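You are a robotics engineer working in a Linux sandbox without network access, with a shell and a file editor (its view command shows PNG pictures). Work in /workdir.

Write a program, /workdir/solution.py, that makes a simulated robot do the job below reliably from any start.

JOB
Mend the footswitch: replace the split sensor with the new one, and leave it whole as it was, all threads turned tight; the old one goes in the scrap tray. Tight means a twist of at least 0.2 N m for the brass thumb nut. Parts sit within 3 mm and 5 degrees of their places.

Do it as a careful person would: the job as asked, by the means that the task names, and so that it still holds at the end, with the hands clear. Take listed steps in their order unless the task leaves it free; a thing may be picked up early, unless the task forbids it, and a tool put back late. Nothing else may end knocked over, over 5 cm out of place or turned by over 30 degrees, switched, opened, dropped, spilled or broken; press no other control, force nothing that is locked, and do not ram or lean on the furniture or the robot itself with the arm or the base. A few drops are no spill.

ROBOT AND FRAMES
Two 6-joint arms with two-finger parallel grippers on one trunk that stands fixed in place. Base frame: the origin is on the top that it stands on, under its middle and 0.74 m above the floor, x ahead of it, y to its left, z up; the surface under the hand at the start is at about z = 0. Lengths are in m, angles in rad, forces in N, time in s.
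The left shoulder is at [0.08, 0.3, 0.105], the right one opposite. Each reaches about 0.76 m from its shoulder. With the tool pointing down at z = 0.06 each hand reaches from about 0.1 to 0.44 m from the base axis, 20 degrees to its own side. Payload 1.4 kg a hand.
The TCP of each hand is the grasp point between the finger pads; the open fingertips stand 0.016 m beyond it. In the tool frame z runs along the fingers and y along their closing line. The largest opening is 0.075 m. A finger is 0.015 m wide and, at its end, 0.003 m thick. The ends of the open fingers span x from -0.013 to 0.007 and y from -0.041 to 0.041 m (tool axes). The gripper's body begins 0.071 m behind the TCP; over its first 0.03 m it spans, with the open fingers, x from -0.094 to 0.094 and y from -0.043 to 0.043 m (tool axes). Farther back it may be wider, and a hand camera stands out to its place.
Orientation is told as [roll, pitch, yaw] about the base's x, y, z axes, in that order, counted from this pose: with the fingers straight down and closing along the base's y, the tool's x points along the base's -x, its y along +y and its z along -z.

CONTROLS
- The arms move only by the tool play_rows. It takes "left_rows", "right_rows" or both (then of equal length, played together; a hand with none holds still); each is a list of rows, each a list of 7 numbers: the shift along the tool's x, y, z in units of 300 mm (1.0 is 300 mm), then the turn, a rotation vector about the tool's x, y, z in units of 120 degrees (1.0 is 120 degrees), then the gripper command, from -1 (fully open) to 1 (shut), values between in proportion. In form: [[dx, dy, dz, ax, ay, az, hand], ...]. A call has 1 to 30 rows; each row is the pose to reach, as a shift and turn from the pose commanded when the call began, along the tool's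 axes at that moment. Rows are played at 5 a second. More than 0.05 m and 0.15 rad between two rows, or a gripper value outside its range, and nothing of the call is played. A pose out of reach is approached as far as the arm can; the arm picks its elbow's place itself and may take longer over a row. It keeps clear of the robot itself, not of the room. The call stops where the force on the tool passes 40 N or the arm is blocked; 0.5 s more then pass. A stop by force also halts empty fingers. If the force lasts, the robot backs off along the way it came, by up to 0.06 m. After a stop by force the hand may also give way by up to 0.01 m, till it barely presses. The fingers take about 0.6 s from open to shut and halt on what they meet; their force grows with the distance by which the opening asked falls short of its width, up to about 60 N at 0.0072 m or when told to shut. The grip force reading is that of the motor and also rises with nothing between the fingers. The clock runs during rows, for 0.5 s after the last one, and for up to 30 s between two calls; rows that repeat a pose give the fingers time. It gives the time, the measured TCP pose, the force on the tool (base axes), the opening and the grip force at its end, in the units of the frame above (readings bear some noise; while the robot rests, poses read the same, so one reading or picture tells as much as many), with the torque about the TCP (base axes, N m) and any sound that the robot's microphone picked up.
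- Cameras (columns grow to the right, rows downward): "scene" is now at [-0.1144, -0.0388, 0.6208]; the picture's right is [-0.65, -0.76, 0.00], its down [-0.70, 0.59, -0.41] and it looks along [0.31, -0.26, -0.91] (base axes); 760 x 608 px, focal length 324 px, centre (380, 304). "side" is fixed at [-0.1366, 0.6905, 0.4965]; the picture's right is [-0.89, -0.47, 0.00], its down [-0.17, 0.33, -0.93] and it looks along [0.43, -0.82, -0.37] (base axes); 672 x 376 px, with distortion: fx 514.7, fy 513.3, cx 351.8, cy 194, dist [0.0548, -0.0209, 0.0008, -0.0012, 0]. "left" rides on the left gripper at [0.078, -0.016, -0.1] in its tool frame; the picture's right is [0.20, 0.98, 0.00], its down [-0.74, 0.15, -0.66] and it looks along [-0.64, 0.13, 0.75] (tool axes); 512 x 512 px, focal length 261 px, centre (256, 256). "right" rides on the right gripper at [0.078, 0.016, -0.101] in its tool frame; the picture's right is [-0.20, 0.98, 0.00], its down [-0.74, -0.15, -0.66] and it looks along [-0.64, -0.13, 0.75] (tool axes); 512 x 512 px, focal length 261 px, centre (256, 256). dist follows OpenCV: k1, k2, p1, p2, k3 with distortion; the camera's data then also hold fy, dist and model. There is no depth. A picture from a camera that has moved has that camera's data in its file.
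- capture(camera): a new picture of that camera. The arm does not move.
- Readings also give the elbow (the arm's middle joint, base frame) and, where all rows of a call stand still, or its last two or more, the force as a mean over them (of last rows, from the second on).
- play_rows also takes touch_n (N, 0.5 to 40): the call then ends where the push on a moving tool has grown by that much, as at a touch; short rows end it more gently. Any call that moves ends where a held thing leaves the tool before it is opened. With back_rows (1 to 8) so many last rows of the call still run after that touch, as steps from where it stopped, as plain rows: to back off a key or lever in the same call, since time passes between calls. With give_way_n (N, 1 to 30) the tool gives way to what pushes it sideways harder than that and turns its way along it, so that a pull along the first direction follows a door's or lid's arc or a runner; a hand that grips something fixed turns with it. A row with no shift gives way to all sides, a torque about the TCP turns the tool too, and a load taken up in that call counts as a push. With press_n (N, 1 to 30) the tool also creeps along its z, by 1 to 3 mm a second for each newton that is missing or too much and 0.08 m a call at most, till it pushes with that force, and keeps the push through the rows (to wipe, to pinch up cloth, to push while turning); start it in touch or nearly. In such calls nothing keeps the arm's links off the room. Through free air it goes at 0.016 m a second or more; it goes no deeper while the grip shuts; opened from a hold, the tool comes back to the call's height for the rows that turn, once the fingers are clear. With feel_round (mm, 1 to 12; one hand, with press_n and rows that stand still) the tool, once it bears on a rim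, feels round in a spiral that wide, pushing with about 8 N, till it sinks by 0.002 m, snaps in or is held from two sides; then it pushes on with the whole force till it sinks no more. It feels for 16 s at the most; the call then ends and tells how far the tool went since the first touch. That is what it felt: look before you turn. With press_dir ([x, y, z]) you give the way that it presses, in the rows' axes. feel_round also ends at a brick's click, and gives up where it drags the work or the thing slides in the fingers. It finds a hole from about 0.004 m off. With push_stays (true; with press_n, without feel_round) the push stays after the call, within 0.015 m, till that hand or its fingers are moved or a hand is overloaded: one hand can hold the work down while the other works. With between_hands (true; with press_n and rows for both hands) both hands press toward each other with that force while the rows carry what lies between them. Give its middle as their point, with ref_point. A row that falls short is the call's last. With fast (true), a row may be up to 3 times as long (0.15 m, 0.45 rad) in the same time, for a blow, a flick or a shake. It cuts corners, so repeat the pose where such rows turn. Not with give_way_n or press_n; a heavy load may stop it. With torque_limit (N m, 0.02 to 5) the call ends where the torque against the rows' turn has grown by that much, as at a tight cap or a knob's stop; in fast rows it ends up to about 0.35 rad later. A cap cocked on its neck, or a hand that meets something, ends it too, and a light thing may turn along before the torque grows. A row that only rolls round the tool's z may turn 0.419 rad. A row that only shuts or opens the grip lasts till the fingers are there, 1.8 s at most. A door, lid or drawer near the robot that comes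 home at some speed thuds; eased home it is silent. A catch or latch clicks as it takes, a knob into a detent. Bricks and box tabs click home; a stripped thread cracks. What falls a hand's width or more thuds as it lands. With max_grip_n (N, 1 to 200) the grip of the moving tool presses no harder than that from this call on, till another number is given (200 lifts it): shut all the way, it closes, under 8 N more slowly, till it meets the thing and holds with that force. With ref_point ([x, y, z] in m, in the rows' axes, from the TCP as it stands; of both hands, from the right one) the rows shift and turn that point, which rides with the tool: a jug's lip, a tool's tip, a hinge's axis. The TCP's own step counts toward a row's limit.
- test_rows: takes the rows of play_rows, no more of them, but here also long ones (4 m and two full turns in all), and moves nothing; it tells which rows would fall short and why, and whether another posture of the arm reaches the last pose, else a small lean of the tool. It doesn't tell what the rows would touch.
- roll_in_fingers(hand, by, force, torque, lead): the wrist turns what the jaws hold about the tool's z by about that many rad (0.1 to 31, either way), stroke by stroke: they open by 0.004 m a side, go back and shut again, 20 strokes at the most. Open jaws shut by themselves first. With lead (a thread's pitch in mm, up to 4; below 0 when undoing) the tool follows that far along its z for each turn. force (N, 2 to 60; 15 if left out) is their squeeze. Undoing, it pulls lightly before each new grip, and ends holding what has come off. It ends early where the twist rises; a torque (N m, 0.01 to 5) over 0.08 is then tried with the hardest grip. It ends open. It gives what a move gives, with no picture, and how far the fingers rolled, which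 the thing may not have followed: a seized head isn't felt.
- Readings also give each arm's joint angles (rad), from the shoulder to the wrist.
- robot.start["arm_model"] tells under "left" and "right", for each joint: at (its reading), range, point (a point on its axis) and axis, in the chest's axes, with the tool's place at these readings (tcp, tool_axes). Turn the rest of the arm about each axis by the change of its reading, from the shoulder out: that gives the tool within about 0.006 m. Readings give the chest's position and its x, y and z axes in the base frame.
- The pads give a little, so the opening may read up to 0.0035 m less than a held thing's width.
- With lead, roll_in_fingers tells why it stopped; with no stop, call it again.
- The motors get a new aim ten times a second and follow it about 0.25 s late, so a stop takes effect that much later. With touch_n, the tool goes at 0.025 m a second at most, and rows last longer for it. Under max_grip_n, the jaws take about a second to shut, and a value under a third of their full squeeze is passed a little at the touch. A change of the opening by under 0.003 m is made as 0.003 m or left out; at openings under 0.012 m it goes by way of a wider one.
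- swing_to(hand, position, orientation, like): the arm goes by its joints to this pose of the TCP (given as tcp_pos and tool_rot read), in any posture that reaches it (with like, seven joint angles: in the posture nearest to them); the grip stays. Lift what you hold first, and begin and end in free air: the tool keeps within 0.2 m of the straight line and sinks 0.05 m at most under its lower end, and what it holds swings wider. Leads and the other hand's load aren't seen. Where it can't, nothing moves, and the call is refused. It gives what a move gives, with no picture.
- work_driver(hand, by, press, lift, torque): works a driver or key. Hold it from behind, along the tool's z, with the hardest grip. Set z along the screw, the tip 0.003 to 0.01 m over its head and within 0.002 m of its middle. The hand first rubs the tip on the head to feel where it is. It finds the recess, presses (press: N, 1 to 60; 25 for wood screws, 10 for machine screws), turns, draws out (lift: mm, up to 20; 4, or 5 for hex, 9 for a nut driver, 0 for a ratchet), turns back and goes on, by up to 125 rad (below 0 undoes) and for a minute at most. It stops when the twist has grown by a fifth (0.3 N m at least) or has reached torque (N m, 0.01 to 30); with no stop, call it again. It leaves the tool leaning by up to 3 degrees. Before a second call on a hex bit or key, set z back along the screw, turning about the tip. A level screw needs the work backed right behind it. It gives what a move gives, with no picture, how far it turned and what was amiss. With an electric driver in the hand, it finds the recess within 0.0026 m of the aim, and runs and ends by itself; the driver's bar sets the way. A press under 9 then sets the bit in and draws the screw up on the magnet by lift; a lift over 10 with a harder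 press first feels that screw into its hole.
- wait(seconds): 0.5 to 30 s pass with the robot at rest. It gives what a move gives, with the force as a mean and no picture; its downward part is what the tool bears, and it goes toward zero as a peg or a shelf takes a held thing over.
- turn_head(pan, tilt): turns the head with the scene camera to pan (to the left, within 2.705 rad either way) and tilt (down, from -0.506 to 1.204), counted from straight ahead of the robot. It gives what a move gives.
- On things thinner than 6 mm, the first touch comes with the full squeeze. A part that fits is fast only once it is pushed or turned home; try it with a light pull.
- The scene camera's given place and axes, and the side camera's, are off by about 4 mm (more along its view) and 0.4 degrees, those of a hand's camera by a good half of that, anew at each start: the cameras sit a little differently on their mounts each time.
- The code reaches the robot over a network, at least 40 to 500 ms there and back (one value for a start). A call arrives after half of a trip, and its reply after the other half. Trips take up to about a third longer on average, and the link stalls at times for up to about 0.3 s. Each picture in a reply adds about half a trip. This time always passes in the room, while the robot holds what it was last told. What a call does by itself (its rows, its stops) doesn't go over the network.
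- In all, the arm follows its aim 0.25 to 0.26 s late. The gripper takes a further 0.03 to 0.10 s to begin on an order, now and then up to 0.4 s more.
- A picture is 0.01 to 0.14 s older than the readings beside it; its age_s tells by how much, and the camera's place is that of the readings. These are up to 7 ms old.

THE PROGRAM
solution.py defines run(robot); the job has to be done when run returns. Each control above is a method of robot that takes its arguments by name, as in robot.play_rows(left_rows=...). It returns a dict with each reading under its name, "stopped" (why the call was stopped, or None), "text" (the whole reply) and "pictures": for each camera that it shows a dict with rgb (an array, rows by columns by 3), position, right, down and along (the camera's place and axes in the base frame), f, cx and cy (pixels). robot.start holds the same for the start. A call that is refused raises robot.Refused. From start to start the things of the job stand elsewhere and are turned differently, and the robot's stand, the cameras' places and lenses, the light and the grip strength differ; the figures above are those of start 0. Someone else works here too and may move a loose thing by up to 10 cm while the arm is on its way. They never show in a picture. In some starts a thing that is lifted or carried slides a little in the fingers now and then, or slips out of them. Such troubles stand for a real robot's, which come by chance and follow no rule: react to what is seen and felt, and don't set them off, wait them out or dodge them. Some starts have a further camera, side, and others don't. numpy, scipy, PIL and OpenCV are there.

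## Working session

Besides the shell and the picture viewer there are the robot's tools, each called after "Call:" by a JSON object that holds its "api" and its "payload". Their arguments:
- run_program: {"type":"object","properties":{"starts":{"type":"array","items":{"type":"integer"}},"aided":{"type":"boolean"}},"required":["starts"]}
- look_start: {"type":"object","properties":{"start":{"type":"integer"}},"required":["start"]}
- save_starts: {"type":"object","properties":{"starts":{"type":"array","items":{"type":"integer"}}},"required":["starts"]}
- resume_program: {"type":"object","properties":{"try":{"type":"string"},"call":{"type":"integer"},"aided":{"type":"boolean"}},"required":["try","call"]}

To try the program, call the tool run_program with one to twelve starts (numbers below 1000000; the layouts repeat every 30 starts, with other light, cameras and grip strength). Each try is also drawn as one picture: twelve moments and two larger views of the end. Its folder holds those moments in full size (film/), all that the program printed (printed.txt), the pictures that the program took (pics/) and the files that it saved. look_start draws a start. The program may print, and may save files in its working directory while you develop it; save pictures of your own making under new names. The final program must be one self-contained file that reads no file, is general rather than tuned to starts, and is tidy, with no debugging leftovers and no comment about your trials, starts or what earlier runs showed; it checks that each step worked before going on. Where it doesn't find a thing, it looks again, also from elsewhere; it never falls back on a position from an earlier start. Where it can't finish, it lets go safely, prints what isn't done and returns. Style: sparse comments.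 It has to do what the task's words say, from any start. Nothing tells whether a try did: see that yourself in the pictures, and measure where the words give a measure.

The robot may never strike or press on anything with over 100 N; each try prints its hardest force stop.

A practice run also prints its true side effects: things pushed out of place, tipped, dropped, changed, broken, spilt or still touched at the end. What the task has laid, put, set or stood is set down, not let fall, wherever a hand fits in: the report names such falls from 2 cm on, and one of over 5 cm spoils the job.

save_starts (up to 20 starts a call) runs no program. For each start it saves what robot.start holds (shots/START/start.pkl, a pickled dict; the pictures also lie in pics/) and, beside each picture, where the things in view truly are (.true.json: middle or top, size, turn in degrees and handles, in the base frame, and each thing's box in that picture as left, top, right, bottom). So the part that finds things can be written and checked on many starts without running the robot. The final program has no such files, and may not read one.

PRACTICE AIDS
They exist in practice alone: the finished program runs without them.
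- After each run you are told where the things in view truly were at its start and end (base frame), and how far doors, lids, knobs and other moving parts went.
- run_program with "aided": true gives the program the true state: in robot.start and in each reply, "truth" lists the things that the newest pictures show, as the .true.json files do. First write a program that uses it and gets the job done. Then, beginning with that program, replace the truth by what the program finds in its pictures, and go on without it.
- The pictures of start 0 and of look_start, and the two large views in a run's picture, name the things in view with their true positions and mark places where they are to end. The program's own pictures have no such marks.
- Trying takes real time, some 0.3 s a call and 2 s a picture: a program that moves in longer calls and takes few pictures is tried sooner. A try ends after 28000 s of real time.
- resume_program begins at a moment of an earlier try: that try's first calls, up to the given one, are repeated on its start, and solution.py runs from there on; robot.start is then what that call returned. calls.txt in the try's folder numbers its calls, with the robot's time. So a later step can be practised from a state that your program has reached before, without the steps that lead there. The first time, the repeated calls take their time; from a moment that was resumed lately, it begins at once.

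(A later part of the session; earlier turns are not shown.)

```bash
cd /workdir; cat > summ.py <<'E'
import json,glob,pickle
for s in range(30):
    th={}
    for f in sorted(glob.glob(f'shots/{s}/pics/*.true.json')):
        for t in json.load(open(f))['things']:
            c=t.get('centre',t.get('top'))
            th[(t['name'],tuple(c))]=t
    d=pickle.load(open(f'shots/{s}/start.pkl','rb'))
    print('==',s,list(d['pictures']),d['head pan, tilt'],d['pictures']['scene']['position'],d['pictures']['scene']['f'],d['pictures']['right']['f'],d['chest position'])
    oth=[]
    for (n,c),t in sorted(th.items()):
        if n in('sensor','red pressure bar','brass thumb nut','split sensor','scrap tray','sensor mount') or 'sensor' in n or 'nut' in n or 'bar' in n:
            print('   ',n,c,t.get('size'),t.get('yaw'),t.get('tilt'))
        else: oth.append((n,c[:2]))
    print('    oth',[o for o in oth if 'jack' not in o[0]])
E
python3 summ.py
```

```text
== 0 ['scene', 'right', 'left', 'side'] [-0.705, 1.152] [-0.1144 -0.0388  0.6208] 324.1 261.1 [0.0001, -0.0, 0.105]
    brass thumb nut (0.257, -0.387, 0.039) [0.027, 0.026, 0.014] -90.0 0
    brass thumb nut (0.257, -0.193, 0.039) [0.027, 0.026, 0.014] -90.0 0
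    red pressure bar (0.257, -0.29, 0.037) [0.224, 0.026, 0.019] -90.0 0
    scrap tray (0.225, -0.55, 0.004) [0.194, 0.094] -101.0 None
    sensor (0.256, 0.031, 0.008) [0.15, 0.02, 0.016] 166.0 0
    sensor mount (0.257, -0.29, 0.022) [0.26, 0.11, 0.043] -90.0 0
    split sensor (0.257, -0.29, 0.019) [0.15, 0.02, 0.016] -90.0 0
    oth [('green lead', (0.344, 0.22)), ('red lead', (0.344, 0.36)), ('teal t-shirt', (0.53, -0.166)), ('yellow lead', (0.344, 0.29))]
== 1 ['scene', 'right', 'left', 'side'] [-0.742, 0.913] [-0.1042 -0.0511  0.6371] 294.3 261.1 [-0.0002, 0.0, 0.1049]
    brass thumb nut (0.257, -0.387, 0.039) [0.027, 0.026, 0.014] -90.0 0
    brass thumb nut (0.257, -0.193, 0.039) [0.027, 0.026, 0.014] -90.0 0
    red pressure bar (0.257, -0.29, 0.037) [0.224, 0.026, 0.019] -90.0 0
    scrap tray (0.219, -0.568, 0.004) [0.194, 0.094] -72.0 None
    sensor (0.249, -0.09, 0.008) [0.15, 0.02, 0.016] 161.0 0
    sensor mount (0.257, -0.29, 0.022) [0.26, 0.11, 0.043] -90.0 0
    split sensor (0.257, -0.29, 0.019) [0.15, 0.02, 0.016] -90.0 0
    oth [('green lead', (0.344, 0.22)), ('red lead', (0.344, 0.36)), ('teal t-shirt', (0.53, -0.166)), ('yellow lead', (0.344, 0.29))]
== 2 ['scene', 'right', 'left', 'side'] [-0.374, 1.094] [-0.1004 -0.0233  0.6244] 309.6 261.1 [0.0, 0.0, 0.1049]
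    brass thumb nut (0.257, -0.387, 0.039) [0.027, 0.026, 0.014] -90.0 0
    brass thumb nut (0.257, -0.193, 0.039) [0.027, 0.026, 0.014] -90.0 0
    red pressure bar (0.257, -0.29, 0.037) [0.224, 0.026, 0.019] -90.0 0
    scrap tray (0.265, -0.565, 0.004) [0.194, 0.094] -85.0 None
    sensor (0.241, -0.002, 0.008) [0.15, 0.02, 0.016] -120.0 0
    sensor mount (0.257, -0.29, 0.022) [0.26, 0.11, 0.043] -90.0 0
    split sensor (0.257, -0.29, 0.019) [0.15, 0.02, 0.016] -90.0 0
    oth [('green lead', (0.344, 0.22)), ('red lead', (0.344, 0.36)), ('teal t-shirt', (0.53, -0.166)), ('yellow lead', (0.344, 0.29))]
== 3 ['scene', 'right', 'left', 'side'] [-0.621, 1.059] [-0.106  -0.0387  0.6267] 376.5 261.1 [0.0, 0.0, 0.1051]
    brass thumb nut (0.257, -0.387, 0.039) [0.027, 0.026, 0.014] -90.0 0
    brass thumb nut (0.257, -0.193, 0.039) [0.027, 0.026, 0.014] -90.0 0
    red pressure bar (0.257, -0.29, 0.037) [0.224, 0.026, 0.019] -90.0 0
    scrap tray (0.218, -0.572, 0.004) [0.194, 0.094] -107.0 None
    sensor (0.254, 0.003, 0.008) [0.15, 0.02, 0.016] 50.0 0
    sensor mount (0.257, -0.29, 0.022) [0.26, 0.11, 0.043] -90.0 0
    split sensor (0.257, -0.29, 0.019) [0.15, 0.02, 0.016] -90.0 0
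    oth [('green lead', (0.344, 0.22)), ('red lead', (0.344, 0.36)), ('teal t-shirt', (0.53, -0.166)), ('yellow lead', (0.344, 0.29))]
== 4 ['scene', 'right', 'left', 'side'] [-0.384, 1.037] [-0.097  -0.0255  0.6282] 362.1 261.1 [0.0001, 0.0, 0.1049]
    brass thumb nut (0.257, -0.387, 0.039) [0.027, 0.026, 0.014] -90.0 0
    brass thumb nut (0.257, -0.193, 0.039) [0.027, 0.026, 0.014] -90.0 0
    red pressure bar (0.257, -0.29, 0.037) [0.224, 0.026, 0.019] -90.0 0
    scrap tray (0.257, -0.556, 0.004) [0.194, 0.094] -102.0 None
    sensor (0.252, -0.045, 0.008) [0.15, 0.02, 0.016] 34.0 0
    sensor mount (0.257, -0.29, 0.022) [0.26, 0.11, 0.043] -90.0 0
    split sensor (0.257, -0.29, 0.019) [0.15, 0.02, 0.016] -90.0 0
    oth [('green lead', (0.344, 0.22)), ('red lead', (0.344, 0.36)), ('teal t-shirt', (0.53, -0.166)), ('yellow lead', (0.344, 0.29))]
== 5 ['scene', 'right', 'left', 'side'] [-0.513, 1.059] [-0.1021 -0.0326  0.6267] 291.2 261.1 [0.0003, -0.0002, 0.105]
    brass thumb nut (0.257, -0.387, 0.039) [0.027, 0.026, 0.014] -90.0 0
    brass thumb nut (0.257, -0.193, 0.039) [0.027, 0.026, 0.014] -90.0 0
    red pressure bar (0.257, -0.29, 0.037) [0.224, 0.026, 0.019] -90.0 0
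    scrap tray (0.227, -0.564, 0.004) [0.194, 0.094] -97.0 None
    sensor (0.267, -0.053, 0.008) [0.15, 0.02, 0.016] -18.0 0
    sensor mount (0.257, -0.29, 0.022) [0.26, 0.11, 0.043] -90.0 0
    split sensor (0.257, -0.29, 0.019) [0.15, 0.02, 0.016] -90.0 0
    oth [('green lead', (0.344, 0.22)), ('red lead', (0.344, 0.36)), ('teal t-shirt', (0.53, -0.166)), ('yellow lead', (0.344, 0.29))]
== 6 ['scene', 'right', 'left', 'side'] [-0.536, 1.079] [-0.1039 -0.0332  0.6254] 339.4 261.1 [0.0002, -0.0001, 0.105]
    brass thumb nut (0.257, -0.387, 0.039) [0.027, 0.026, 0.014] -90.0 0
    brass thumb nut (0.257, -0.193, 0.039) [0.027, 0.026, 0.014] -90.0 0
    red pressure bar (0.257, -0.29, 0.037) [0.224, 0.026, 0.019] -90.0 0
    scrap tray (0.246, -0.574, 0.004) [0.194, 0.094] -116.0 None
    sensor (0.246, 0.029, 0.008) [0.15, 0.02, 0.016] -52.0 0
    sensor mount (0.257, -0.29, 0.022) [0.26, 0.11, 0.043] -90.0 0
    split sensor (0.257, -0.29, 0.019) [0.15, 0.02, 0.016] -90.0 0
    oth [('green lead', (0.344, 0.22)), ('red lead', (0.344, 0.36)), ('teal t-shirt', (0.53, -0.166)), ('yellow lead', (0.344, 0.29))]
== 7 ['scene', 'right', 'left', 'side'] [-0.496, 0.902] [-0.093  -0.0363  0.638 ] 378.3 261.1 [0.0, 0.0001, 0.105]
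    brass thumb nut (0.257, -0.387, 0.039) [0.027, 0.026, 0.014] -90.0 0
    brass thumb nut (0.257, -0.193, 0.039) [0.027, 0.026, 0.014] -90.0 0
    red pressure bar (0.257, -0.29, 0.037) [0.224, 0.026, 0.019] -90.0 0
    scrap tray (0.247, -0.565, 0.004) [0.194, 0.094] -64.0 None
    sensor (0.251, 0.019, 0.008) [0.15, 0.02, 0.016] 159.0 0
    sensor mount (0.257, -0.29, 0.022) [0.26, 0.11, 0.043] -90.0 0
    split sensor (0.257, -0.29, 0.019) [0.15, 0.02, 0.016] -90.0 0
    oth [('green lead', (0.344, 0.22)), ('red lead', (0.344, 0.36)), ('teal t-shirt', (0.53, -0.166)), ('yellow lead', (0.344, 0.29))]
== 8 ['scene', 'right', 'left', 'side'] [-0.67, 1.054] [-0.1076 -0.0415  0.627 ] 363.3 261.1 [0.0, -0.0002, 0.1049]
    brass thumb nut (0.257, -0.387, 0.039) [0.027, 0.026, 0.014] -90.0 0
    brass thumb nut (0.257, -0.193, 0.039) [0.027, 0.026, 0.014] -90.0 0
    red pressure bar (0.257, -0.29, 0.037) [0.224, 0.026, 0.019] -90.0 0
    sensor (0.237, -0.036, 0.008) [0.15, 0.02, 0.016] 1.0 0
    sensor mount (0.257, -0.29, 0.022) [0.26, 0.11, 0.043] -90.0 0
    split sensor (0.257, -0.29, 0.019) [0.15, 0.02, 0.016] -90.0 0
    oth [('footswitch leaflet', (0.45, -0.487)), ('green lead', (0.344, 0.22)), ('red lead', (0.344, 0.36)), ('yellow lead', (0.344, 0.29))]
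== 9 ['scene', 'right', 'left', 'side'] [-0.508, 1.175] [-0.1091 -0.0283  0.6195] 300.6 261.1 [-0.0001, -0.0, 0.1049]
    brass thumb nut (0.257, -0.437, 0.039) [0.027, 0.026, 0.014] -90.0 0
    brass thumb nut (0.257, -0.243, 0.039) [0.027, 0.026, 0.014] -90.0 0
    red pressure bar (0.257, -0.34, 0.037) [0.224, 0.026, 0.019] -90.0 0
    scrap tray (0.213, -0.596, 0.004) [0.194, 0.094] -80.0 None
    sensor (0.262, -0.104, 0.008) [0.15, 0.02, 0.016] -94.0 0
    sensor mount (0.257, -0.34, 0.022) [0.26, 0.11, 0.043] -90.0 0
    split sensor (0.257, -0.34, 0.019) [0.15, 0.02, 0.016] -90.0 0
    oth [('green lead', (0.344, 0.17)), ('red lead', (0.344, 0.31)), ('teal t-shirt', (0.53, -0.216)), ('yellow lead', (0.344, 0.24))]
== 10 ['scene', 'right', 'left', 'side'] [-0.44, 1.047] [-0.0992 -0.0286  0.6274] 394.5 261.1 [0.0, 0.0, 0.105]
    brass thumb nut (0.257, -0.387, 0.039) [0.027, 0.026, 0.014] -90.0 0
    brass thumb nut (0.257, -0.193, 0.039) [0.027, 0.026, 0.014] -90.0 0
    red pressure bar (0.257, -0.29, 0.037) [0.224, 0.026, 0.019] -90.0 0
    scrap tray (0.227, -0.577, 0.004) [0.194, 0.094] -77.0 None
    sensor (0.25, 0.032, 0.008) [0.15, 0.02, 0.016] -33.0 0
    sensor mount (0.257, -0.29, 0.022) [0.26, 0.11, 0.043] -90.0 0
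    split sensor (0.257, -0.29, 0.019) [0.15, 0.02, 0.016] -90.0 0
    oth [('green lead', (0.344, 0.22)), ('red lead', (0.344, 0.36)), ('teal t-shirt', (0.53, -0.166)), ('yellow lead', (0.344, 0.29))]
== 11 ['scene', 'right', 'left', 'side'] [0.077, 1.194] [-0.1033  0.0043  0.6184] 376.6 261.1 [0.0, -0.0001, 0.1051]
    brass thumb nut (0.207, -0.037, 0.039) [0.027, 0.026, 0.014] -90.0 0
    brass thumb nut (0.207, 0.157, 0.039) [0.027, 0.026, 0.014] -90.0 0
    red pressure bar (0.207, 0.06, 0.037) [0.224, 0.026, 0.019] -90.0 0
    scrap tray (0.204, -0.206, 0.004) [0.194, 0.094] -97.0 None
    scrap tray (0.204, -0.206, 0.014) [0.2, 0.1, 0.028] -97.0 0
    sensor (0.224, 0.315, 0.008) [0.15, 0.02, 0.016] 4.0 0
    sensor mount (0.207, 0.06, 0.022) [0.26, 0.11, 0.043] -90.0 0
    split sensor (0.207, 0.06, 0.019) [0.15, 0.02, 0.016] -90.0 0
    oth [('blue lead', (0.294, -0.545)), ('empty drink can', (0.002, -0.12)), ('footswitch leaflet', (0.423, -0.142)), ('green lead', (0.294, 0.57)), ('teal t-shirt', (0.48, 0.184))]
== 12 ['scene', 'right', 'left', 'side'] [-0.316, 1.019] [-0.0944 -0.0214  0.6293] 349.7 261.1 [-0.0, -0.0, 0.105]
    brass thumb nut (0.257, -0.387, 0.039) [0.027, 0.026, 0.014] -90.0 0
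    brass thumb nut (0.257, -0.193, 0.039) [0.027, 0.026, 0.014] -90.0 0
    red pressure bar (0.257, -0.29, 0.037) [0.224, 0.026, 0.019] -90.0 0
    scrap tray (0.27, -0.575, 0.004) [0.194, 0.094] -87.0 None
    sensor (0.26, 0.042, 0.008) [0.15, 0.02, 0.016] -61.0 0
    sensor mount (0.257, -0.29, 0.022) [0.26, 0.11, 0.043] -90.0 0
    split sensor (0.257, -0.29, 0.019) [0.15, 0.02, 0.016] -90.0 0
    oth [('green lead', (0.344, 0.22)), ('red lead', (0.344, 0.36)), ('teal t-shirt', (0.53, -0.166)), ('yellow lead', (0.344, 0.29))]
== 13 ['scene', 'right', 'left', 'side'] [-0.426, 0.956] [-0.0935 -0.0302  0.6338] 393.4 261.1 [0.0001, 0.0002, 0.1049]
    brass thumb nut (0.257, -0.387, 0.039) [0.027, 0.026, 0.014] -90.0 0
    brass thumb nut (0.257, -0.193, 0.039) [0.027, 0.026, 0.014] -90.0 0
    red pressure bar (0.257, -0.29, 0.037) [0.224, 0.026, 0.019] -90.0 0
    scrap tray (0.244, -0.577, 0.004) [0.194, 0.094] -112.0 None
    sensor (0.265, -0.051, 0.008) [0.15, 0.02, 0.016] 92.0 0
    sensor mount (0.257, -0.29, 0.022) [0.26, 0.11, 0.043] -90.0 0
    split sensor (0.257, -0.29, 0.019) [0.15, 0.02, 0.016] -90.0 0
    oth [('green lead', (0.344, 0.22)), ('red lead', (0.344, 0.36)), ('teal t-shirt', (0.53, -0.166)), ('yellow lead', (0.344, 0.29))]
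== 14 ['scene', 'right', 'left', 'side'] [-0.379, 0.78] [-0.0834 -0.0304  0.6475] 297.8 261.1 [0.0001, 0.0001, 0.1051]
    brass thumb nut (0.257, -0.387, 0.039) [0.027, 0.026, 0.014] -90.0 0
    brass thumb nut (0.257, -0.193, 0.039) [0.027, 0.026, 0.014] -90.0 0
    red pressure bar (0.257, -0.29, 0.037) [0.224, 0.026, 0.019] -90.0 0
    scrap tray (0.259, -0.574, 0.004) [0.194, 0.094] -91.0 None
    sensor (0.252, -0.057, 0.008) [0.15, 0.02, 0.016] -97.0 0
    sensor mount (0.257, -0.29, 0.022) [0.26, 0.11, 0.043] -90.0 0
    split sensor (0.257, -0.29, 0.019) [0.15, 0.02, 0.016] -90.0 0
    oth [('green lead', (0.344, 0.22)), ('red lead', (0.344, 0.36)), ('teal t-shirt', (0.53, -0.166)), ('yellow lead', (0.344, 0.29))]
== 15 ['scene', 'right', 'left', 'side'] [0.209, 0.93] [-0.0871  0.0154  0.6358] 290.1 261.1 [-0.0002, -0.0, 0.105]
    brass thumb nut (0.207, -0.037, 0.039) [0.027, 0.026, 0.014] -90.0 0
    brass thumb nut (0.207, 0.157, 0.039) [0.027, 0.026, 0.014] -90.0 0
    red pressure bar (0.207, 0.06, 0.037) [0.224, 0.026, 0.019] -90.0 0
    scrap tray (0.202, -0.209, 0.004) [0.194, 0.094] -78.0 None
    scrap tray (0.202, -0.209, 0.014) [0.2, 0.1, 0.028] -78.0 0
    sensor (0.214, 0.332, 0.008) [0.15, 0.02, 0.016] -108.0 0
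    sensor mount (0.207, 0.06, 0.022) [0.26, 0.11, 0.043] -90.0 0
    split sensor (0.207, 0.06, 0.019) [0.15, 0.02, 0.016] -90.0 0
    oth [('blue lead', (0.294, -0.545)), ('footswitch leaflet', (0.494, -0.217)), ('green lead', (0.294, 0.57)), ('teal t-shirt', (0.48, 0.184)), ('yellow lead', (0.294, 0.64))]
== 16 ['scene', 'right', 'left', 'side'] [-0.349, 1.042] [-0.0965 -0.0231  0.6279] 361.8 261.1 [0.0, 0.0001, 0.1048]
    brass thumb nut (0.257, -0.387, 0.039) [0.027, 0.026, 0.014] -90.0 0
    brass thumb nut (0.257, -0.193, 0.039) [0.027, 0.026, 0.014] -90.0 0
    red pressure bar (0.257, -0.29, 0.037) [0.224, 0.026, 0.019] -90.0 0
    scrap tray (0.23, -0.562, 0.004) [0.194, 0.094] -86.0 None
    sensor (0.281, 0.02, 0.008) [0.15, 0.02, 0.016] 62.0 0
    sensor mount (0.257, -0.29, 0.022) [0.26, 0.11, 0.043] -90.0 0
    split sensor (0.257, -0.29, 0.019) [0.15, 0.02, 0.016] -90.0 0
    oth [('green lead', (0.344, 0.22)), ('red lead', (0.344, 0.36)), ('teal t-shirt', (0.53, -0.166)), ('yellow lead', (0.344, 0.29))]
== 17 ['scene', 'right', 'left', 'side'] [-0.354, 0.955] [-0.0915 -0.0254  0.6339] 284.0 261.1 [0.0, 0.0001, 0.1052]
    brass thumb nut (0.257, -0.387, 0.039) [0.027, 0.026, 0.014] -90.0 0
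    brass thumb nut (0.257, -0.193, 0.039) [0.027, 0.026, 0.014] -90.0 0
    red pressure bar (0.257, -0.29, 0.037) [0.224, 0.026, 0.019] -90.0 0
    scrap tray (0.242, -0.573, 0.004) [0.194, 0.094] -90.0 None
    sensor (0.238, -0.015, 0.008) [0.15, 0.02, 0.016] -103.0 0
    sensor mount (0.257, -0.29, 0.022) [0.26, 0.11, 0.043] -90.0 0
    split sensor (0.257, -0.29, 0.019) [0.15, 0.02, 0.016] -90.0 0
    oth [('green lead', (0.344, 0.22)), ('red lead', (0.344, 0.36)), ('teal t-shirt', (0.53, -0.166)), ('yellow lead', (0.344, 0.29))]
== 18 ['scene', 'right', 'left', 'side'] [0.152, 1.107] [-0.0974  0.0095  0.6237] 357.1 261.1 [0.0001, 0.0, 0.1051]
    brass thumb nut (0.207, -0.037, 0.039) [0.027, 0.026, 0.014] -90.0 0
    brass thumb nut (0.207, 0.157, 0.039) [0.027, 0.026, 0.014] -90.0 0
    red pressure bar (0.207, 0.06, 0.037) [0.224, 0.026, 0.019] -90.0 0
    scrap tray (0.204, -0.195, 0.004) [0.194, 0.094] -88.0 None
    scrap tray (0.204, -0.195, 0.014) [0.2, 0.1, 0.028] -88.0 0
    sensor (0.249, 0.412, 0.008) [0.15, 0.02, 0.016] 37.0 0
    sensor mount (0.207, 0.06, 0.022) [0.26, 0.11, 0.043] -90.0 0
    split sensor (0.207, 0.06, 0.019) [0.15, 0.02, 0.016] -90.0 0
    oth [('blue lead', (0.294, -0.545)), ('empty drink can', (0.002, -0.12)), ('footswitch leaflet', (0.433, -0.245)), ('green lead', (0.294, 0.57)), ('teal t-shirt', (0.48, 0.184))]
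== 19 ['scene', 'right', 'left', 'side'] [-0.496, 1.112] [-0.1047 -0.0299  0.6233] 360.8 261.1 [-0.0001, 0.0001, 0.105]
    brass thumb nut (0.257, -0.387, 0.039) [0.027, 0.026, 0.014] -90.0 0
    brass thumb nut (0.257, -0.193, 0.039) [0.027, 0.026, 0.014] -90.0 0
    red pressure bar (0.257, -0.29, 0.037) [0.224, 0.026, 0.019] -90.0 0
    scrap tray (0.245, -0.565, 0.004) [0.194, 0.094] -109.0 None
    sensor (0.264, -0.047, 0.008) [0.15, 0.02, 0.016] -33.0 0
    sensor mount (0.257, -0.29, 0.022) [0.26, 0.11, 0.043] -90.0 0
    split sensor (0.257, -0.29, 0.019) [0.15, 0.02, 0.016] -90.0 0
    oth [('green lead', (0.344, 0.22)), ('red lead', (0.344, 0.36)), ('teal t-shirt', (0.53, -0.166)), ('yellow lead', (0.344, 0.29))]
== 20 ['scene', 'right', 'left', 'side'] [-0.59, 1.047] [-0.1041 -0.0374  0.6275] 294.5 261.1 [-0.0, -0.0001, 0.1051]
    brass thumb nut (0.257, -0.387, 0.039) [0.027, 0.026, 0.014] -90.0 0
    brass thumb nut (0.257, -0.193, 0.039) [0.027, 0.026, 0.014] -90.0 0
    red pressure bar (0.257, -0.29, 0.037) [0.224, 0.026, 0.019] -90.0 0
    scrap tray (0.208, -0.547, 0.004) [0.194, 0.094] -93.0 None
    sensor (0.268, 0.025, 0.008) [0.15, 0.02, 0.016] 159.0 0
    sensor mount (0.257, -0.29, 0.022) [0.26, 0.11, 0.043] -90.0 0
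    split sensor (0.257, -0.29, 0.019) [0.15, 0.02, 0.016] -90.0 0
    oth [('green lead', (0.344, 0.22)), ('red lead', (0.344, 0.36)), ('teal t-shirt', (0.53, -0.166)), ('yellow lead', (0.344, 0.29))]
== 21 ['scene', 'right', 'left', 'side'] [-0.684, 1.031] [-0.1071 -0.0431  0.6285] 296.2 261.1 [-0.0002, -0.0002, 0.1051]
    brass thumb nut (0.257, -0.387, 0.039) [0.027, 0.026, 0.014] -90.0 0
    brass thumb nut (0.257, -0.193, 0.039) [0.027, 0.026, 0.014] -90.0 0
    red pressure bar (0.257, -0.29, 0.037) [0.224, 0.026, 0.019] -90.0 0
    scrap tray (0.206, -0.559, 0.004) [0.194, 0.094] -113.0 None
    sensor (0.277, 0.048, 0.008) [0.15, 0.02, 0.016] -95.0 0
    sensor mount (0.257, -0.29, 0.022) [0.26, 0.11, 0.043] -90.0 0
    split sensor (0.257, -0.29, 0.019) [0.15, 0.02, 0.016] -90.0 0
    oth [('green lead', (0.344, 0.22)), ('red lead', (0.344, 0.36)), ('teal t-shirt', (0.53, -0.166)), ('yellow lead', (0.344, 0.29))]
== 22 ['scene', 'right', 'left', 'side'] [-0.716, 1.122] [-0.1131 -0.0407  0.6226] 344.1 261.1 [-0.0001, 0.0001, 0.1049]
    brass thumb nut (0.257, -0.387, 0.039) [0.027, 0.026, 0.014] -90.0 0
    brass thumb nut (0.257, -0.193, 0.039) [0.027, 0.026, 0.014] -90.0 0
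    red pressure bar (0.257, -0.29, 0.037) [0.224, 0.026, 0.019] -90.0 0
    scrap tray (0.232, -0.545, 0.004) [0.194, 0.094] -104.0 None
    sensor (0.236, -0.045, 0.008) [0.15, 0.02, 0.016] -100.0 0
    sensor mount (0.257, -0.29, 0.022) [0.26, 0.11, 0.043] -90.0 0
    split sensor (0.257, -0.29, 0.019) [0.15, 0.02, 0.016] -90.0 0
    oth [('green lead', (0.344, 0.22)), ('red lead', (0.344, 0.36)), ('teal t-shirt', (0.53, -0.166)), ('yellow lead', (0.344, 0.29))]
== 23 ['scene', 'right', 'left', 'side'] [0.045, 1.105] [-0.0967  0.0029  0.6238] 363.6 261.1 [-0.0, 0.0, 0.1049]
    brass thumb nut (0.207, -0.037, 0.039) [0.027, 0.026, 0.014] -90.0 0
    brass thumb nut (0.207, 0.157, 0.039) [0.027, 0.026, 0.014] -90.0 0
    red pressure bar (0.207, 0.06, 0.037) [0.224, 0.026, 0.019] -90.0 0
    scrap tray (0.21, -0.224, 0.004) [0.194, 0.094] -78.0 None
    scrap tray (0.21, -0.224, 0.014) [0.2, 0.1, 0.028] -78.0 0
    sensor (0.211, 0.354, 0.008) [0.15, 0.02, 0.016] 16.0 0
    sensor mount (0.207, 0.06, 0.022) [0.26, 0.11, 0.043] -90.0 0
    split sensor (0.207, 0.06, 0.019) [0.15, 0.02, 0.016] -90.0 0
    oth [('blue lead', (0.294, -0.545)), ('footswitch leaflet', (0.496, -0.238)), ('green lead', (0.294, 0.57)), ('teal t-shirt', (0.48, 0.184)), ('yellow lead', (0.294, 0.64))]
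== 24 ['scene', 'right', 'left', 'side'] [-0.377, 1.129] [-0.1026 -0.0228  0.622 ] 303.4 261.1 [0.0, 0.0, 0.1049]
    brass thumb nut (0.257, -0.243, 0.039) [0.027, 0.026, 0.014] -90.0 0
    red pressure bar (0.257, -0.34, 0.037) [0.224, 0.026, 0.019] -90.0 0
    scrap tray (0.259, -0.617, 0.004) [0.194, 0.094] -102.0 None
    sensor (0.234, -0.023, 0.008) [0.15, 0.02, 0.016] -29.0 0
    sensor mount (0.257, -0.34, 0.022) [0.26, 0.11, 0.043] -90.0 0
    split sensor (0.257, -0.34, 0.019) [0.15, 0.02, 0.016] -90.0 0
    oth [('green lead', (0.344, 0.17)), ('red lead', (0.344, 0.31)), ('teal t-shirt', (0.53, -0.216)), ('yellow lead', (0.344, 0.24))]
== 25 ['scene', 'right', 'left', 'side'] [-0.435, 1.103] [-0.1025 -0.0268  0.6238] 341.8 261.1 [-0.0001, 0.0001, 0.1051]
    brass thumb nut (0.257, -0.387, 0.039) [0.027, 0.026, 0.014] -90.0 0
    brass thumb nut (0.257, -0.193, 0.039) [0.027, 0.026, 0.014] -90.0 0
    red pressure bar (0.257, -0.29, 0.037) [0.224, 0.026, 0.019] -90.0 0
    scrap tray (0.246, -0.566, 0.004) [0.194, 0.094] -95.0 None
    sensor (0.252, -0.025, 0.008) [0.15, 0.02, 0.016] -87.0 0
    sensor mount (0.257, -0.29, 0.022) [0.26, 0.11, 0.043] -90.0 0
    split sensor (0.257, -0.29, 0.019) [0.15, 0.02, 0.016] -90.0 0
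    oth [('green lead', (0.344, 0.22)), ('red lead', (0.344, 0.36)), ('teal t-shirt', (0.53, -0.166)), ('yellow lead', (0.344, 0.29))]
== 26 ['scene', 'right', 'left', 'side'] [0.082, 1.126] [-0.0984  0.0051  0.6224] 315.2 261.1 [0.0001, 0.0001, 0.105]
    brass thumb nut (0.207, -0.037, 0.039) [0.027, 0.026, 0.014] -90.0 0
    brass thumb nut (0.207, 0.157, 0.039) [0.027, 0.026, 0.014] -90.0 0
    red pressure bar (0.207, 0.06, 0.037) [0.224, 0.026, 0.019] -90.0 0
    scrap tray (0.199, -0.209, 0.004) [0.194, 0.094] -110.0 None
    scrap tray (0.199, -0.209, 0.014) [0.2, 0.1, 0.028] -110.0 0
    sensor (0.188, 0.378, 0.008) [0.15, 0.02, 0.016] -167.0 0
    sensor mount (0.207, 0.06, 0.022) [0.26, 0.11, 0.043] -90.0 0
    split sensor (0.207, 0.06, 0.019) [0.15, 0.02, 0.016] -90.0 0
    oth [('blue lead', (0.294, -0.545)), ('footswitch leaflet', (0.491, -0.167)), ('green lead', (0.294, 0.57)), ('teal t-shirt', (0.48, 0.184)), ('yellow lead', (0.294, 0.64))]
== 27 ['scene', 'right', 'left', 'side'] [-0.771, 1.031] [-0.111  -0.0476  0.6286] 388.9 261.1 [0.0001, -0.0, 0.105]
    brass thumb nut (0.257, -0.387, 0.039) [0.027, 0.026, 0.014] -90.0 0
    brass thumb nut (0.257, -0.193, 0.039) [0.027, 0.026, 0.014] -90.0 0
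    red pressure bar (0.257, -0.29, 0.037) [0.224, 0.026, 0.019] -90.0 0
    scrap tray (0.201, -0.574, 0.004) [0.194, 0.094] -101.0 None
    sensor (0.277, -0.085, 0.008) [0.15, 0.02, 0.016] -157.0 0
    sensor mount (0.257, -0.29, 0.022) [0.26, 0.11, 0.043] -90.0 0
    split sensor (0.257, -0.29, 0.019) [0.15, 0.02, 0.016] -90.0 0
    oth [('green lead', (0.344, 0.22)), ('red lead', (0.344, 0.36)), ('teal t-shirt', (0.53, -0.166)), ('yellow lead', (0.344, 0.29))]
== 28 ['scene', 'right', 'left', 'side'] [-0.632, 1.103] [-0.1088 -0.0375  0.6238] 352.6 261.1 [0.0, -0.0001, 0.105]
    brass thumb nut (0.257, -0.387, 0.039) [0.027, 0.026, 0.014] -90.0 0
    brass thumb nut (0.257, -0.193, 0.039) [0.027, 0.026, 0.014] -90.0 0
    red pressure bar (0.257, -0.29, 0.037) [0.224, 0.026, 0.019] -90.0 0
    scrap tray (0.21, -0.554, 0.004) [0.194, 0.094] -93.0 None
    sensor (0.271, 0.031, 0.008) [0.15, 0.02, 0.016] -35.0 0
    sensor mount (0.257, -0.29, 0.022) [0.26, 0.11, 0.043] -90.0 0
    split sensor (0.257, -0.29, 0.019) [0.15, 0.02, 0.016] -90.0 0
    oth [('green lead', (0.344, 0.22)), ('red lead', (0.344, 0.36)), ('teal t-shirt', (0.53, -0.166)), ('yellow lead', (0.344, 0.29))]
== 29 ['scene', 'right', 'left', 'side'] [0.099, 1.066] [-0.0943  0.0066  0.6262] 332.0 261.1 [-0.0001, 0.0, 0.1051]
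    brass thumb nut (0.207, -0.037, 0.039) [0.027, 0.026, 0.014] -90.0 0
    brass thumb nut (0.207, 0.157, 0.039) [0.027, 0.026, 0.014] -90.0 0
    red pressure bar (0.207, 0.06, 0.037) [0.224, 0.026, 0.019] -90.0 0
    scrap tray (0.198, -0.218, 0.004) [0.194, 0.094] -94.0 None
    scrap tray (0.198, -0.218, 0.014) [0.2, 0.1, 0.028] -94.0 0
    sensor (0.201, 0.369, 0.008) [0.15, 0.02, 0.016] -118.0 0
    sensor mount (0.207, 0.06, 0.022) [0.26, 0.11, 0.043] -90.0 0
    split sensor (0.207, 0.06, 0.019) [0.15, 0.02, 0.016] -90.0 0
    oth [('blue lead', (0.294, -0.545)), ('empty drink can', (0.002, -0.12)), ('footswitch leaflet', (0.439, -0.166)), ('green lead', (0.294, 0.57)), ('teal t-shirt', (0.48, 0.184))]
```

```bash
cd /workdir; python3 -c "
from PIL import Image
for k in range(5):
    W=Image.new('RGB',(760*3,608*2))
    for i in range(6):
        W.paste(Image.open(f'shots/{k*6+i}/pics/000_scene.png'),(760*(i%3),608*(i//3)))
    W.save(f'pics/m{k}.png')
"
```

```text
(no output)
```

View /workdir/pics/m1.png

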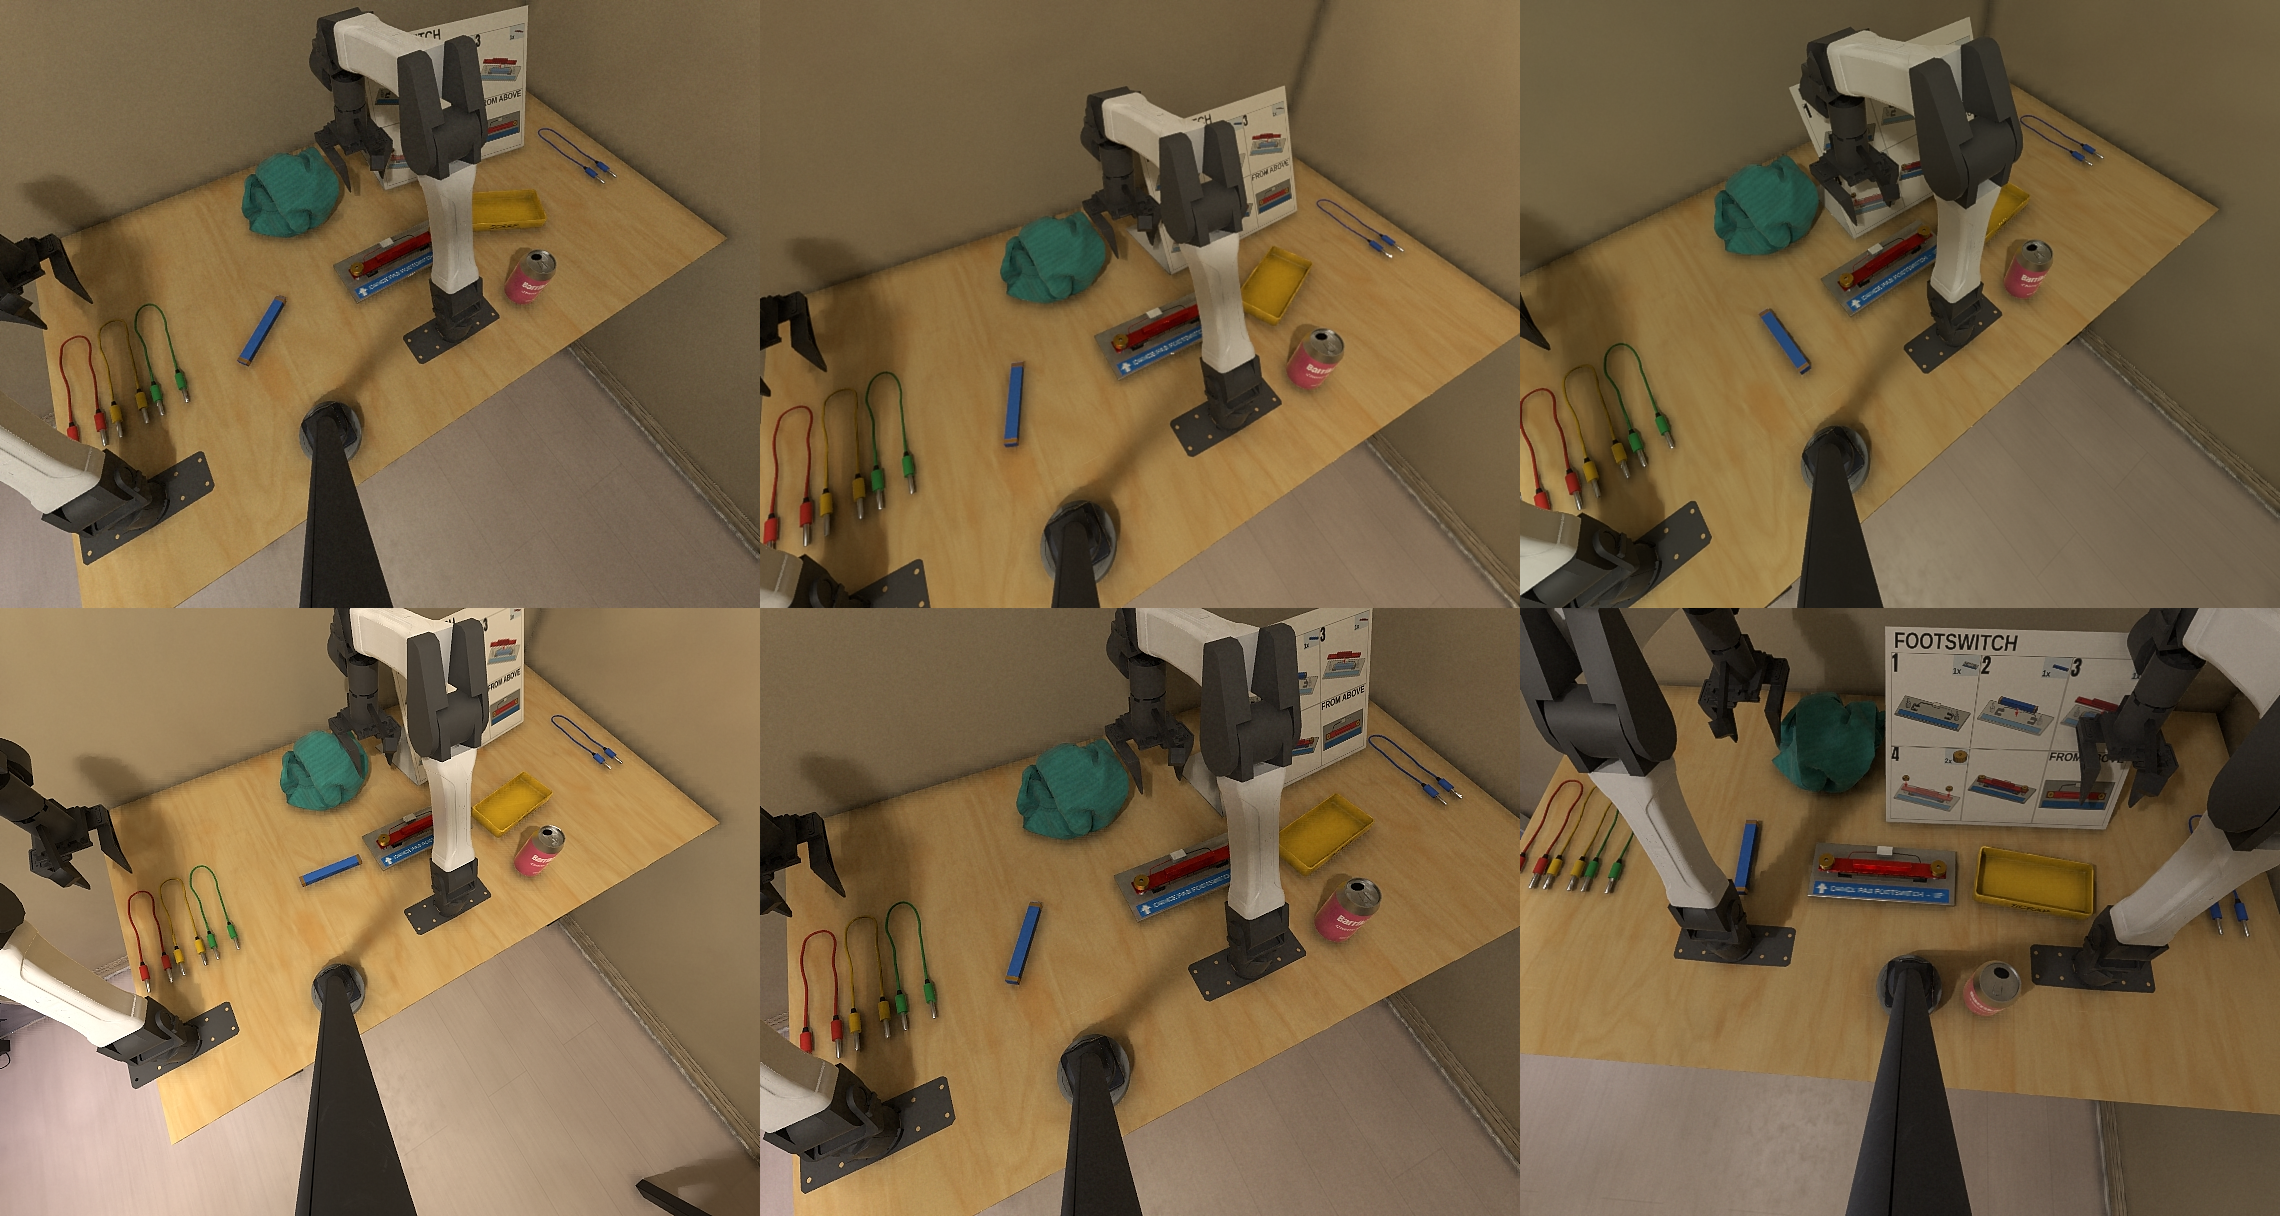

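Call:
{"api": "look_start", "payload": {"start": 11}}

```text
time: 0.0
left_tcp_pos: [0.3991, 0.296, 0.1242]
left_tool_rot: [-0.004, 0.005, -0.002]
left_wrist_force: [0.6, 0.0, -0.1]
left_ft_torque: [0.01, -0.02, 0.0]
left_width: 0.0749
left_gripper_force: 0.0
left_joint angles: [0.009, 0.443, 0.0, 1.286, 1.419, 1.567, 0.009]
left_elbow: [0.193, 0.299, 0.3439]
right_tcp_pos: [0.3061, -0.2963, 0.1274]
right_tool_rot: [0.007, 0.005, -0.002]
right_wrist_force: [-0.4, 0.5, 0.8]
right_ft_torque: [-0.01, 0.04, 0.03]
right_width: 0.0749
right_gripper_force: 0.0
right_joint angles: [0.009, 0.072, 0.0, 1.744, 1.332, 1.564, 0.01]
right_elbow: [0.099, -0.3, 0.368]
chest position: [0.0, -0.0001, 0.1051]
chest axes: [[1.0, 0.0, 0.0], [0.0, 1.0, 0.0], [0.0, 0.0, 1.0]]
head pan, tilt: [0.077, 1.194]
pictures: runs/004_start11/pics/000_scene.png, runs/004_start11/pics/000_right.png, runs/004_start11/pics/000_left.png, runs/004_start11/pics/000_side.png
```

```bash
cd /workdir; mkdir -p dev; cat > dev/base0.py <<'E'
import numpy as np, pickle, time
from scipy.spatial.transform import Rotation as Rot
R0=np.diag([-1.,1.,-1.])
def rpy2R(r): return Rot.from_euler('xyz',r).as_matrix()@R0
def R2rpy(R): return Rot.from_matrix(R@R0.T).as_euler('xyz')
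LOG=[]
def log(tag,r):
    LOG.append((tag,r)); 
    pickle.dump(LOG,open('log.pkl','wb'))
    return r
class Arm:
    def __init__(s,robot,h):
        s.robot=robot; s.h=h; s.r=robot.start
        s.p=np.array(s.r[h+'_tcp_pos']); s.R=rpy2R(s.r[h+'_tool_rot']); s.g=-1
    def pos(s): return np.array(s.r[s.h+'_tcp_pos'])
    def rot(s): return rpy2R(s.r[s.h+'_tool_rot'])
    def move(s,p,R=None,g=None,step=0.03,astep=0.12,hold=0,**kw):
        p=np.array(p,float); R=s.R if R is None else R
        if g is not None: s.g=g
        d=s.R.T@(p-s.p); w=Rot.from_matrix(s.R.T@R).as_rotvec()
        n=int(max(1,np.ceil(np.linalg.norm(d)/step),np.ceil(np.linalg.norm(w)/astep)))
        rows=[list(d*k/n/0.3)+list(w*k/n/np.radians(120))+[s.g] for k in range(1,n+1)]
        rows+= [rows[-1]]*hold
        rows=[[float(x) for x in r] for r in rows]
        s.r=s.robot.play_rows(**{s.h+'_rows':rows},**kw)
        s.p=p; s.R=R
        print('move',p.round(4),R2rpy(R).round(3),'->',s.pos(),s.r[s.h+'_tool_rot'],s.r[s.h+'_wrist_force'],s.r['stopped'],list(s.r.get('pictures',{})))
        return s.r
E
cat dev/base0.py > solution.py; cat >> solution.py <<'E'
def run(robot):
    log('start',robot.start)
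    print(dir(robot))
    a=Arm(robot,'left')
    a.move([0.35,0.296,0.2]); print(a.r['text']); print(a.r.keys())
    r=robot.turn_head(pan=-0.3,tilt=0.8); print(r['text']); log('head',r)
    r=robot.capture(camera='scene'); print(r['text']); log('scene',r)
    for p,rpy in [([0.23,0.06,0.16],[0,0,0]),([0.23,0.06,0.10],[0,0,0]),([0.207,0.157,0.08],[0,0,0]),([0.207,-0.037,0.08],[0,0,0]),([0.207,0.06,0.14],[0,0,-1.57]),([0.207,0.157,0.08],[0,0,-1.57]),([0.22,0.315,0.14],[0,0,0]),([0.22,0.315,0.06],[0,0,0])]:
        a.move(p,rpy2R(rpy)); 
        r=robot.capture(camera='left'); log('cap',r)
    print(r['text'])
E
```

```text
(no output)
```

Call:
{"api": "run_program", "payload": {"starts": [11], "aided": true}}

```text
start 11: the program ran to its end; ended at 25 s after 19 calls; force stops 0; side effects: none; picture: runs/005_start11/film.png
truly, at the start (base frame, m): sensor middle [0.224, 0.315, 0.008], turned 4.0 degrees; red pressure bar middle [0.207, 0.06, 0.037], turned -90.0 degrees; brass thumb nut middle [0.207, 0.157, 0.039], turned -90.0 degrees; brass thumb nut middle [0.207, -0.037, 0.039], turned -90.0 degrees; split sensor middle [0.207, 0.06, 0.019], turned -90.0 degrees; scrap tray top [0.204, -0.206, 0.004], turned -97.0 degrees; teal t-shirt middle [0.48, 0.184, 0.046], its own corners (two of the hem, then the upper outer ends) [[0.579, 0.141, 0.002], [0.547, 0.16, 0.002], [0.577, 0.223, 0.031], [0.576, 0.21, 0.004]], the middle of its top edge [0.422, 0.205, 0.079], 13% lying open; scrap tray middle [0.204, -0.206, 0.014], turned -97.0 degrees; footswitch leaflet middle [0.423, -0.142, 0.133], turned -88.0 degrees; blue lead middle [0.294, -0.545, 0.003]; blue jack plug middle [0.167, -0.523, 0.007], turned 94.0 degrees; green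 lead middle [0.294, 0.57, 0.003]; blue jack plug middle [0.167, -0.567, 0.007], turned -94.0 degrees; sensor mount middle [0.207, 0.06, 0.022], turned -90.0 degrees; green jack plug middle [0.167, 0.548, 0.007], turned -101.0 degrees; empty drink can middle [0.002, -0.12, 0.058], turned -15.0 degrees
truly, at the end (base frame, m): sensor middle [0.224, 0.315, 0.008], turned 4.0 degrees; red pressure bar middle [0.207, 0.06, 0.037], turned -90.0 degrees; brass thumb nut middle [0.208, 0.157, 0.039], turned -91.0 degrees; brass thumb nut middle [0.207, -0.037, 0.039], turned -93.0 degrees; split sensor middle [0.207, 0.06, 0.019], turned -90.0 degrees; scrap tray top [0.204, -0.206, 0.004], turned -97.0 degrees; scrap tray middle [0.204, -0.206, 0.014], turned -97.0 degrees; footswitch leaflet middle [0.423, -0.142, 0.133], turned -88.0 degrees; green jack plug middle [0.167, 0.548, 0.007], turned -101.0 degrees; green lead middle [0.294, 0.57, 0.003]; sensor mount middle [0.207, 0.06, 0.022], turned -90.0 degrees; teal t-shirt middle [0.48, 0.184, 0.046], its own corners (two of the hem, then the upper outer ends) [[0.579, 0.141, 0.002], [0.547, 0.16, 0.002], [0.577, 0.223, 0.031], [0.576, 0.21, 0.004]], the middle of its top edge [0.422, 0.205, 0.079], 13% lying open; blue lead middle [0.294, -0.545, 0.003]; green jack plug middle [0.167, 0.592, 0.007], turned -111.0 degrees; blue jack plug middle [0.167, -0.523, 0.007], turned 94.0 degrees; yellow jack plug middle [0.167, 0.618, 0.007], turned -114.0 degrees
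_width: 0.0749
right_gripper_force: 0.1
right_joint angles: [0.009, 0.072, 0.0, 1.744, 1.332, 1.564, 0.01]
right_elbow: [0.099, -0.3, 0.368]
left joints allow a turn about the tool's z of: [2.094, -2.094]
chest position: [0.0, -0.0001, 0.1051]
chest axes: [[1.0, 0.0, 0.0], [0.0, 1.0, 0.0], [0.0, 0.0, 1.0]]
head pan, tilt: [0.077, 1.194]
dict_keys(['stopped', 'text', 'time', 'left_tcp_pos', 'left_tool_rot', 'left_wrist_force', 'left_ft_torque', 'left_width', 'left_gripper_force', 'left_joint angles', 'left_elbow', 'left hand out of reach, approached as far as the arm can', 'right_tcp_pos', 'right_tool_rot', 'right_wrist_force', 'right_ft_torque', 'right_width', 'right_gripper_force', 'right_joint angles', 'right_elbow', "left joints allow a turn about the tool's z of", 'chest position', 'chest axes', 'head pan, tilt', 'truth', 'pictures'])
time: 3.0
left_tcp_pos: [0.3764, 0.2961, 0.1567]
left_tool_rot: [-0.003, 0.018, -0.002]
left_wrist_force: [1.1, 0.6, 0.2]
left_ft_torque: [0.01, -0.01, -0.03]
left_width: 0.0749
left_gripper_force: 0.0
left_joint angles: [0.009, 0.375, 0.0, 1.253, 1.531, 1.567, 0.007]
left_elbow: [0.177, 0.2989, 0.3508]
right_tcp_pos: [0.3061, -0.2962, 0.1274]
right_tool_rot: [0.007, 0.005, -0.002]
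right_wrist_force: [-0.1, -0.6, 0.6]
right_ft_torque: [0.04, 0.0, 0.01]
right_width: 0.0749
right_gripper_force: 0.1
right_joint angles: [0.009, 0.072, 0.0, 1.744, 1.332, 1.564, 0.01]
right_elbow: [0.099, -0.3, 0.368]
chest position: [0.0, -0.0001, 0.1051]
chest axes: [[1.0, 0.0, 0.0], [0.0, 1.0, 0.0], [0.0, 0.0, 1.0]]
head pan, tilt: [-0.3, 0.801]
taken
move [0.23 0.06 0.16] [0. 0. 0.] -> [0.251  0.0629 0.1187] [0.003, 0.005, 0.004] [-1.4, 3.0, -1.8] None []
move [0.23 0.06 0.1 ] [0. 0. 0.] -> [0.2561 0.058  0.0652] [-0.012, -0.009, 0.005] [2.0, -0.8, 0.7] None []
move [0.207 0.157 0.08 ] [0. 0. 0.] -> [0.2327 0.1554 0.0409] [-0.003, -0.002, 0.004] [1.0, -2.1, 0.7] None []
move [ 0.207 -0.037  0.08 ] [0. 0. 0.] -> [ 0.2343 -0.0221  0.0406] [0.045, -0.023, -0.003] [-0.5, 4.9, 0.2] None []
move [0.207 0.06  0.14 ] [ 0.    0.   -1.57] -> [0.2351 0.0577 0.0994] [0.003, -0.002, -1.56] [1.7, -2.4, 1.0] None []
move [0.207 0.157 0.08 ] [ 0.    0.   -1.57] -> [0.2333 0.1544 0.0416] [0.002, 0.002, -1.567] [1.3, -2.0, 0.0] None []
move [0.22  0.315 0.14 ] [0. 0. 0.] -> [0.2437 0.315  0.0987] [0.0, 0.002, -0.009] [-0.2, -0.8, 0.5] None []
move [0.22  0.315 0.06 ] [0. 0. 0.] -> [0.2466 0.3163 0.0232] [0.002, -0.012, -0.002] [0.1, -1.0, 0.7] None []
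taken
```

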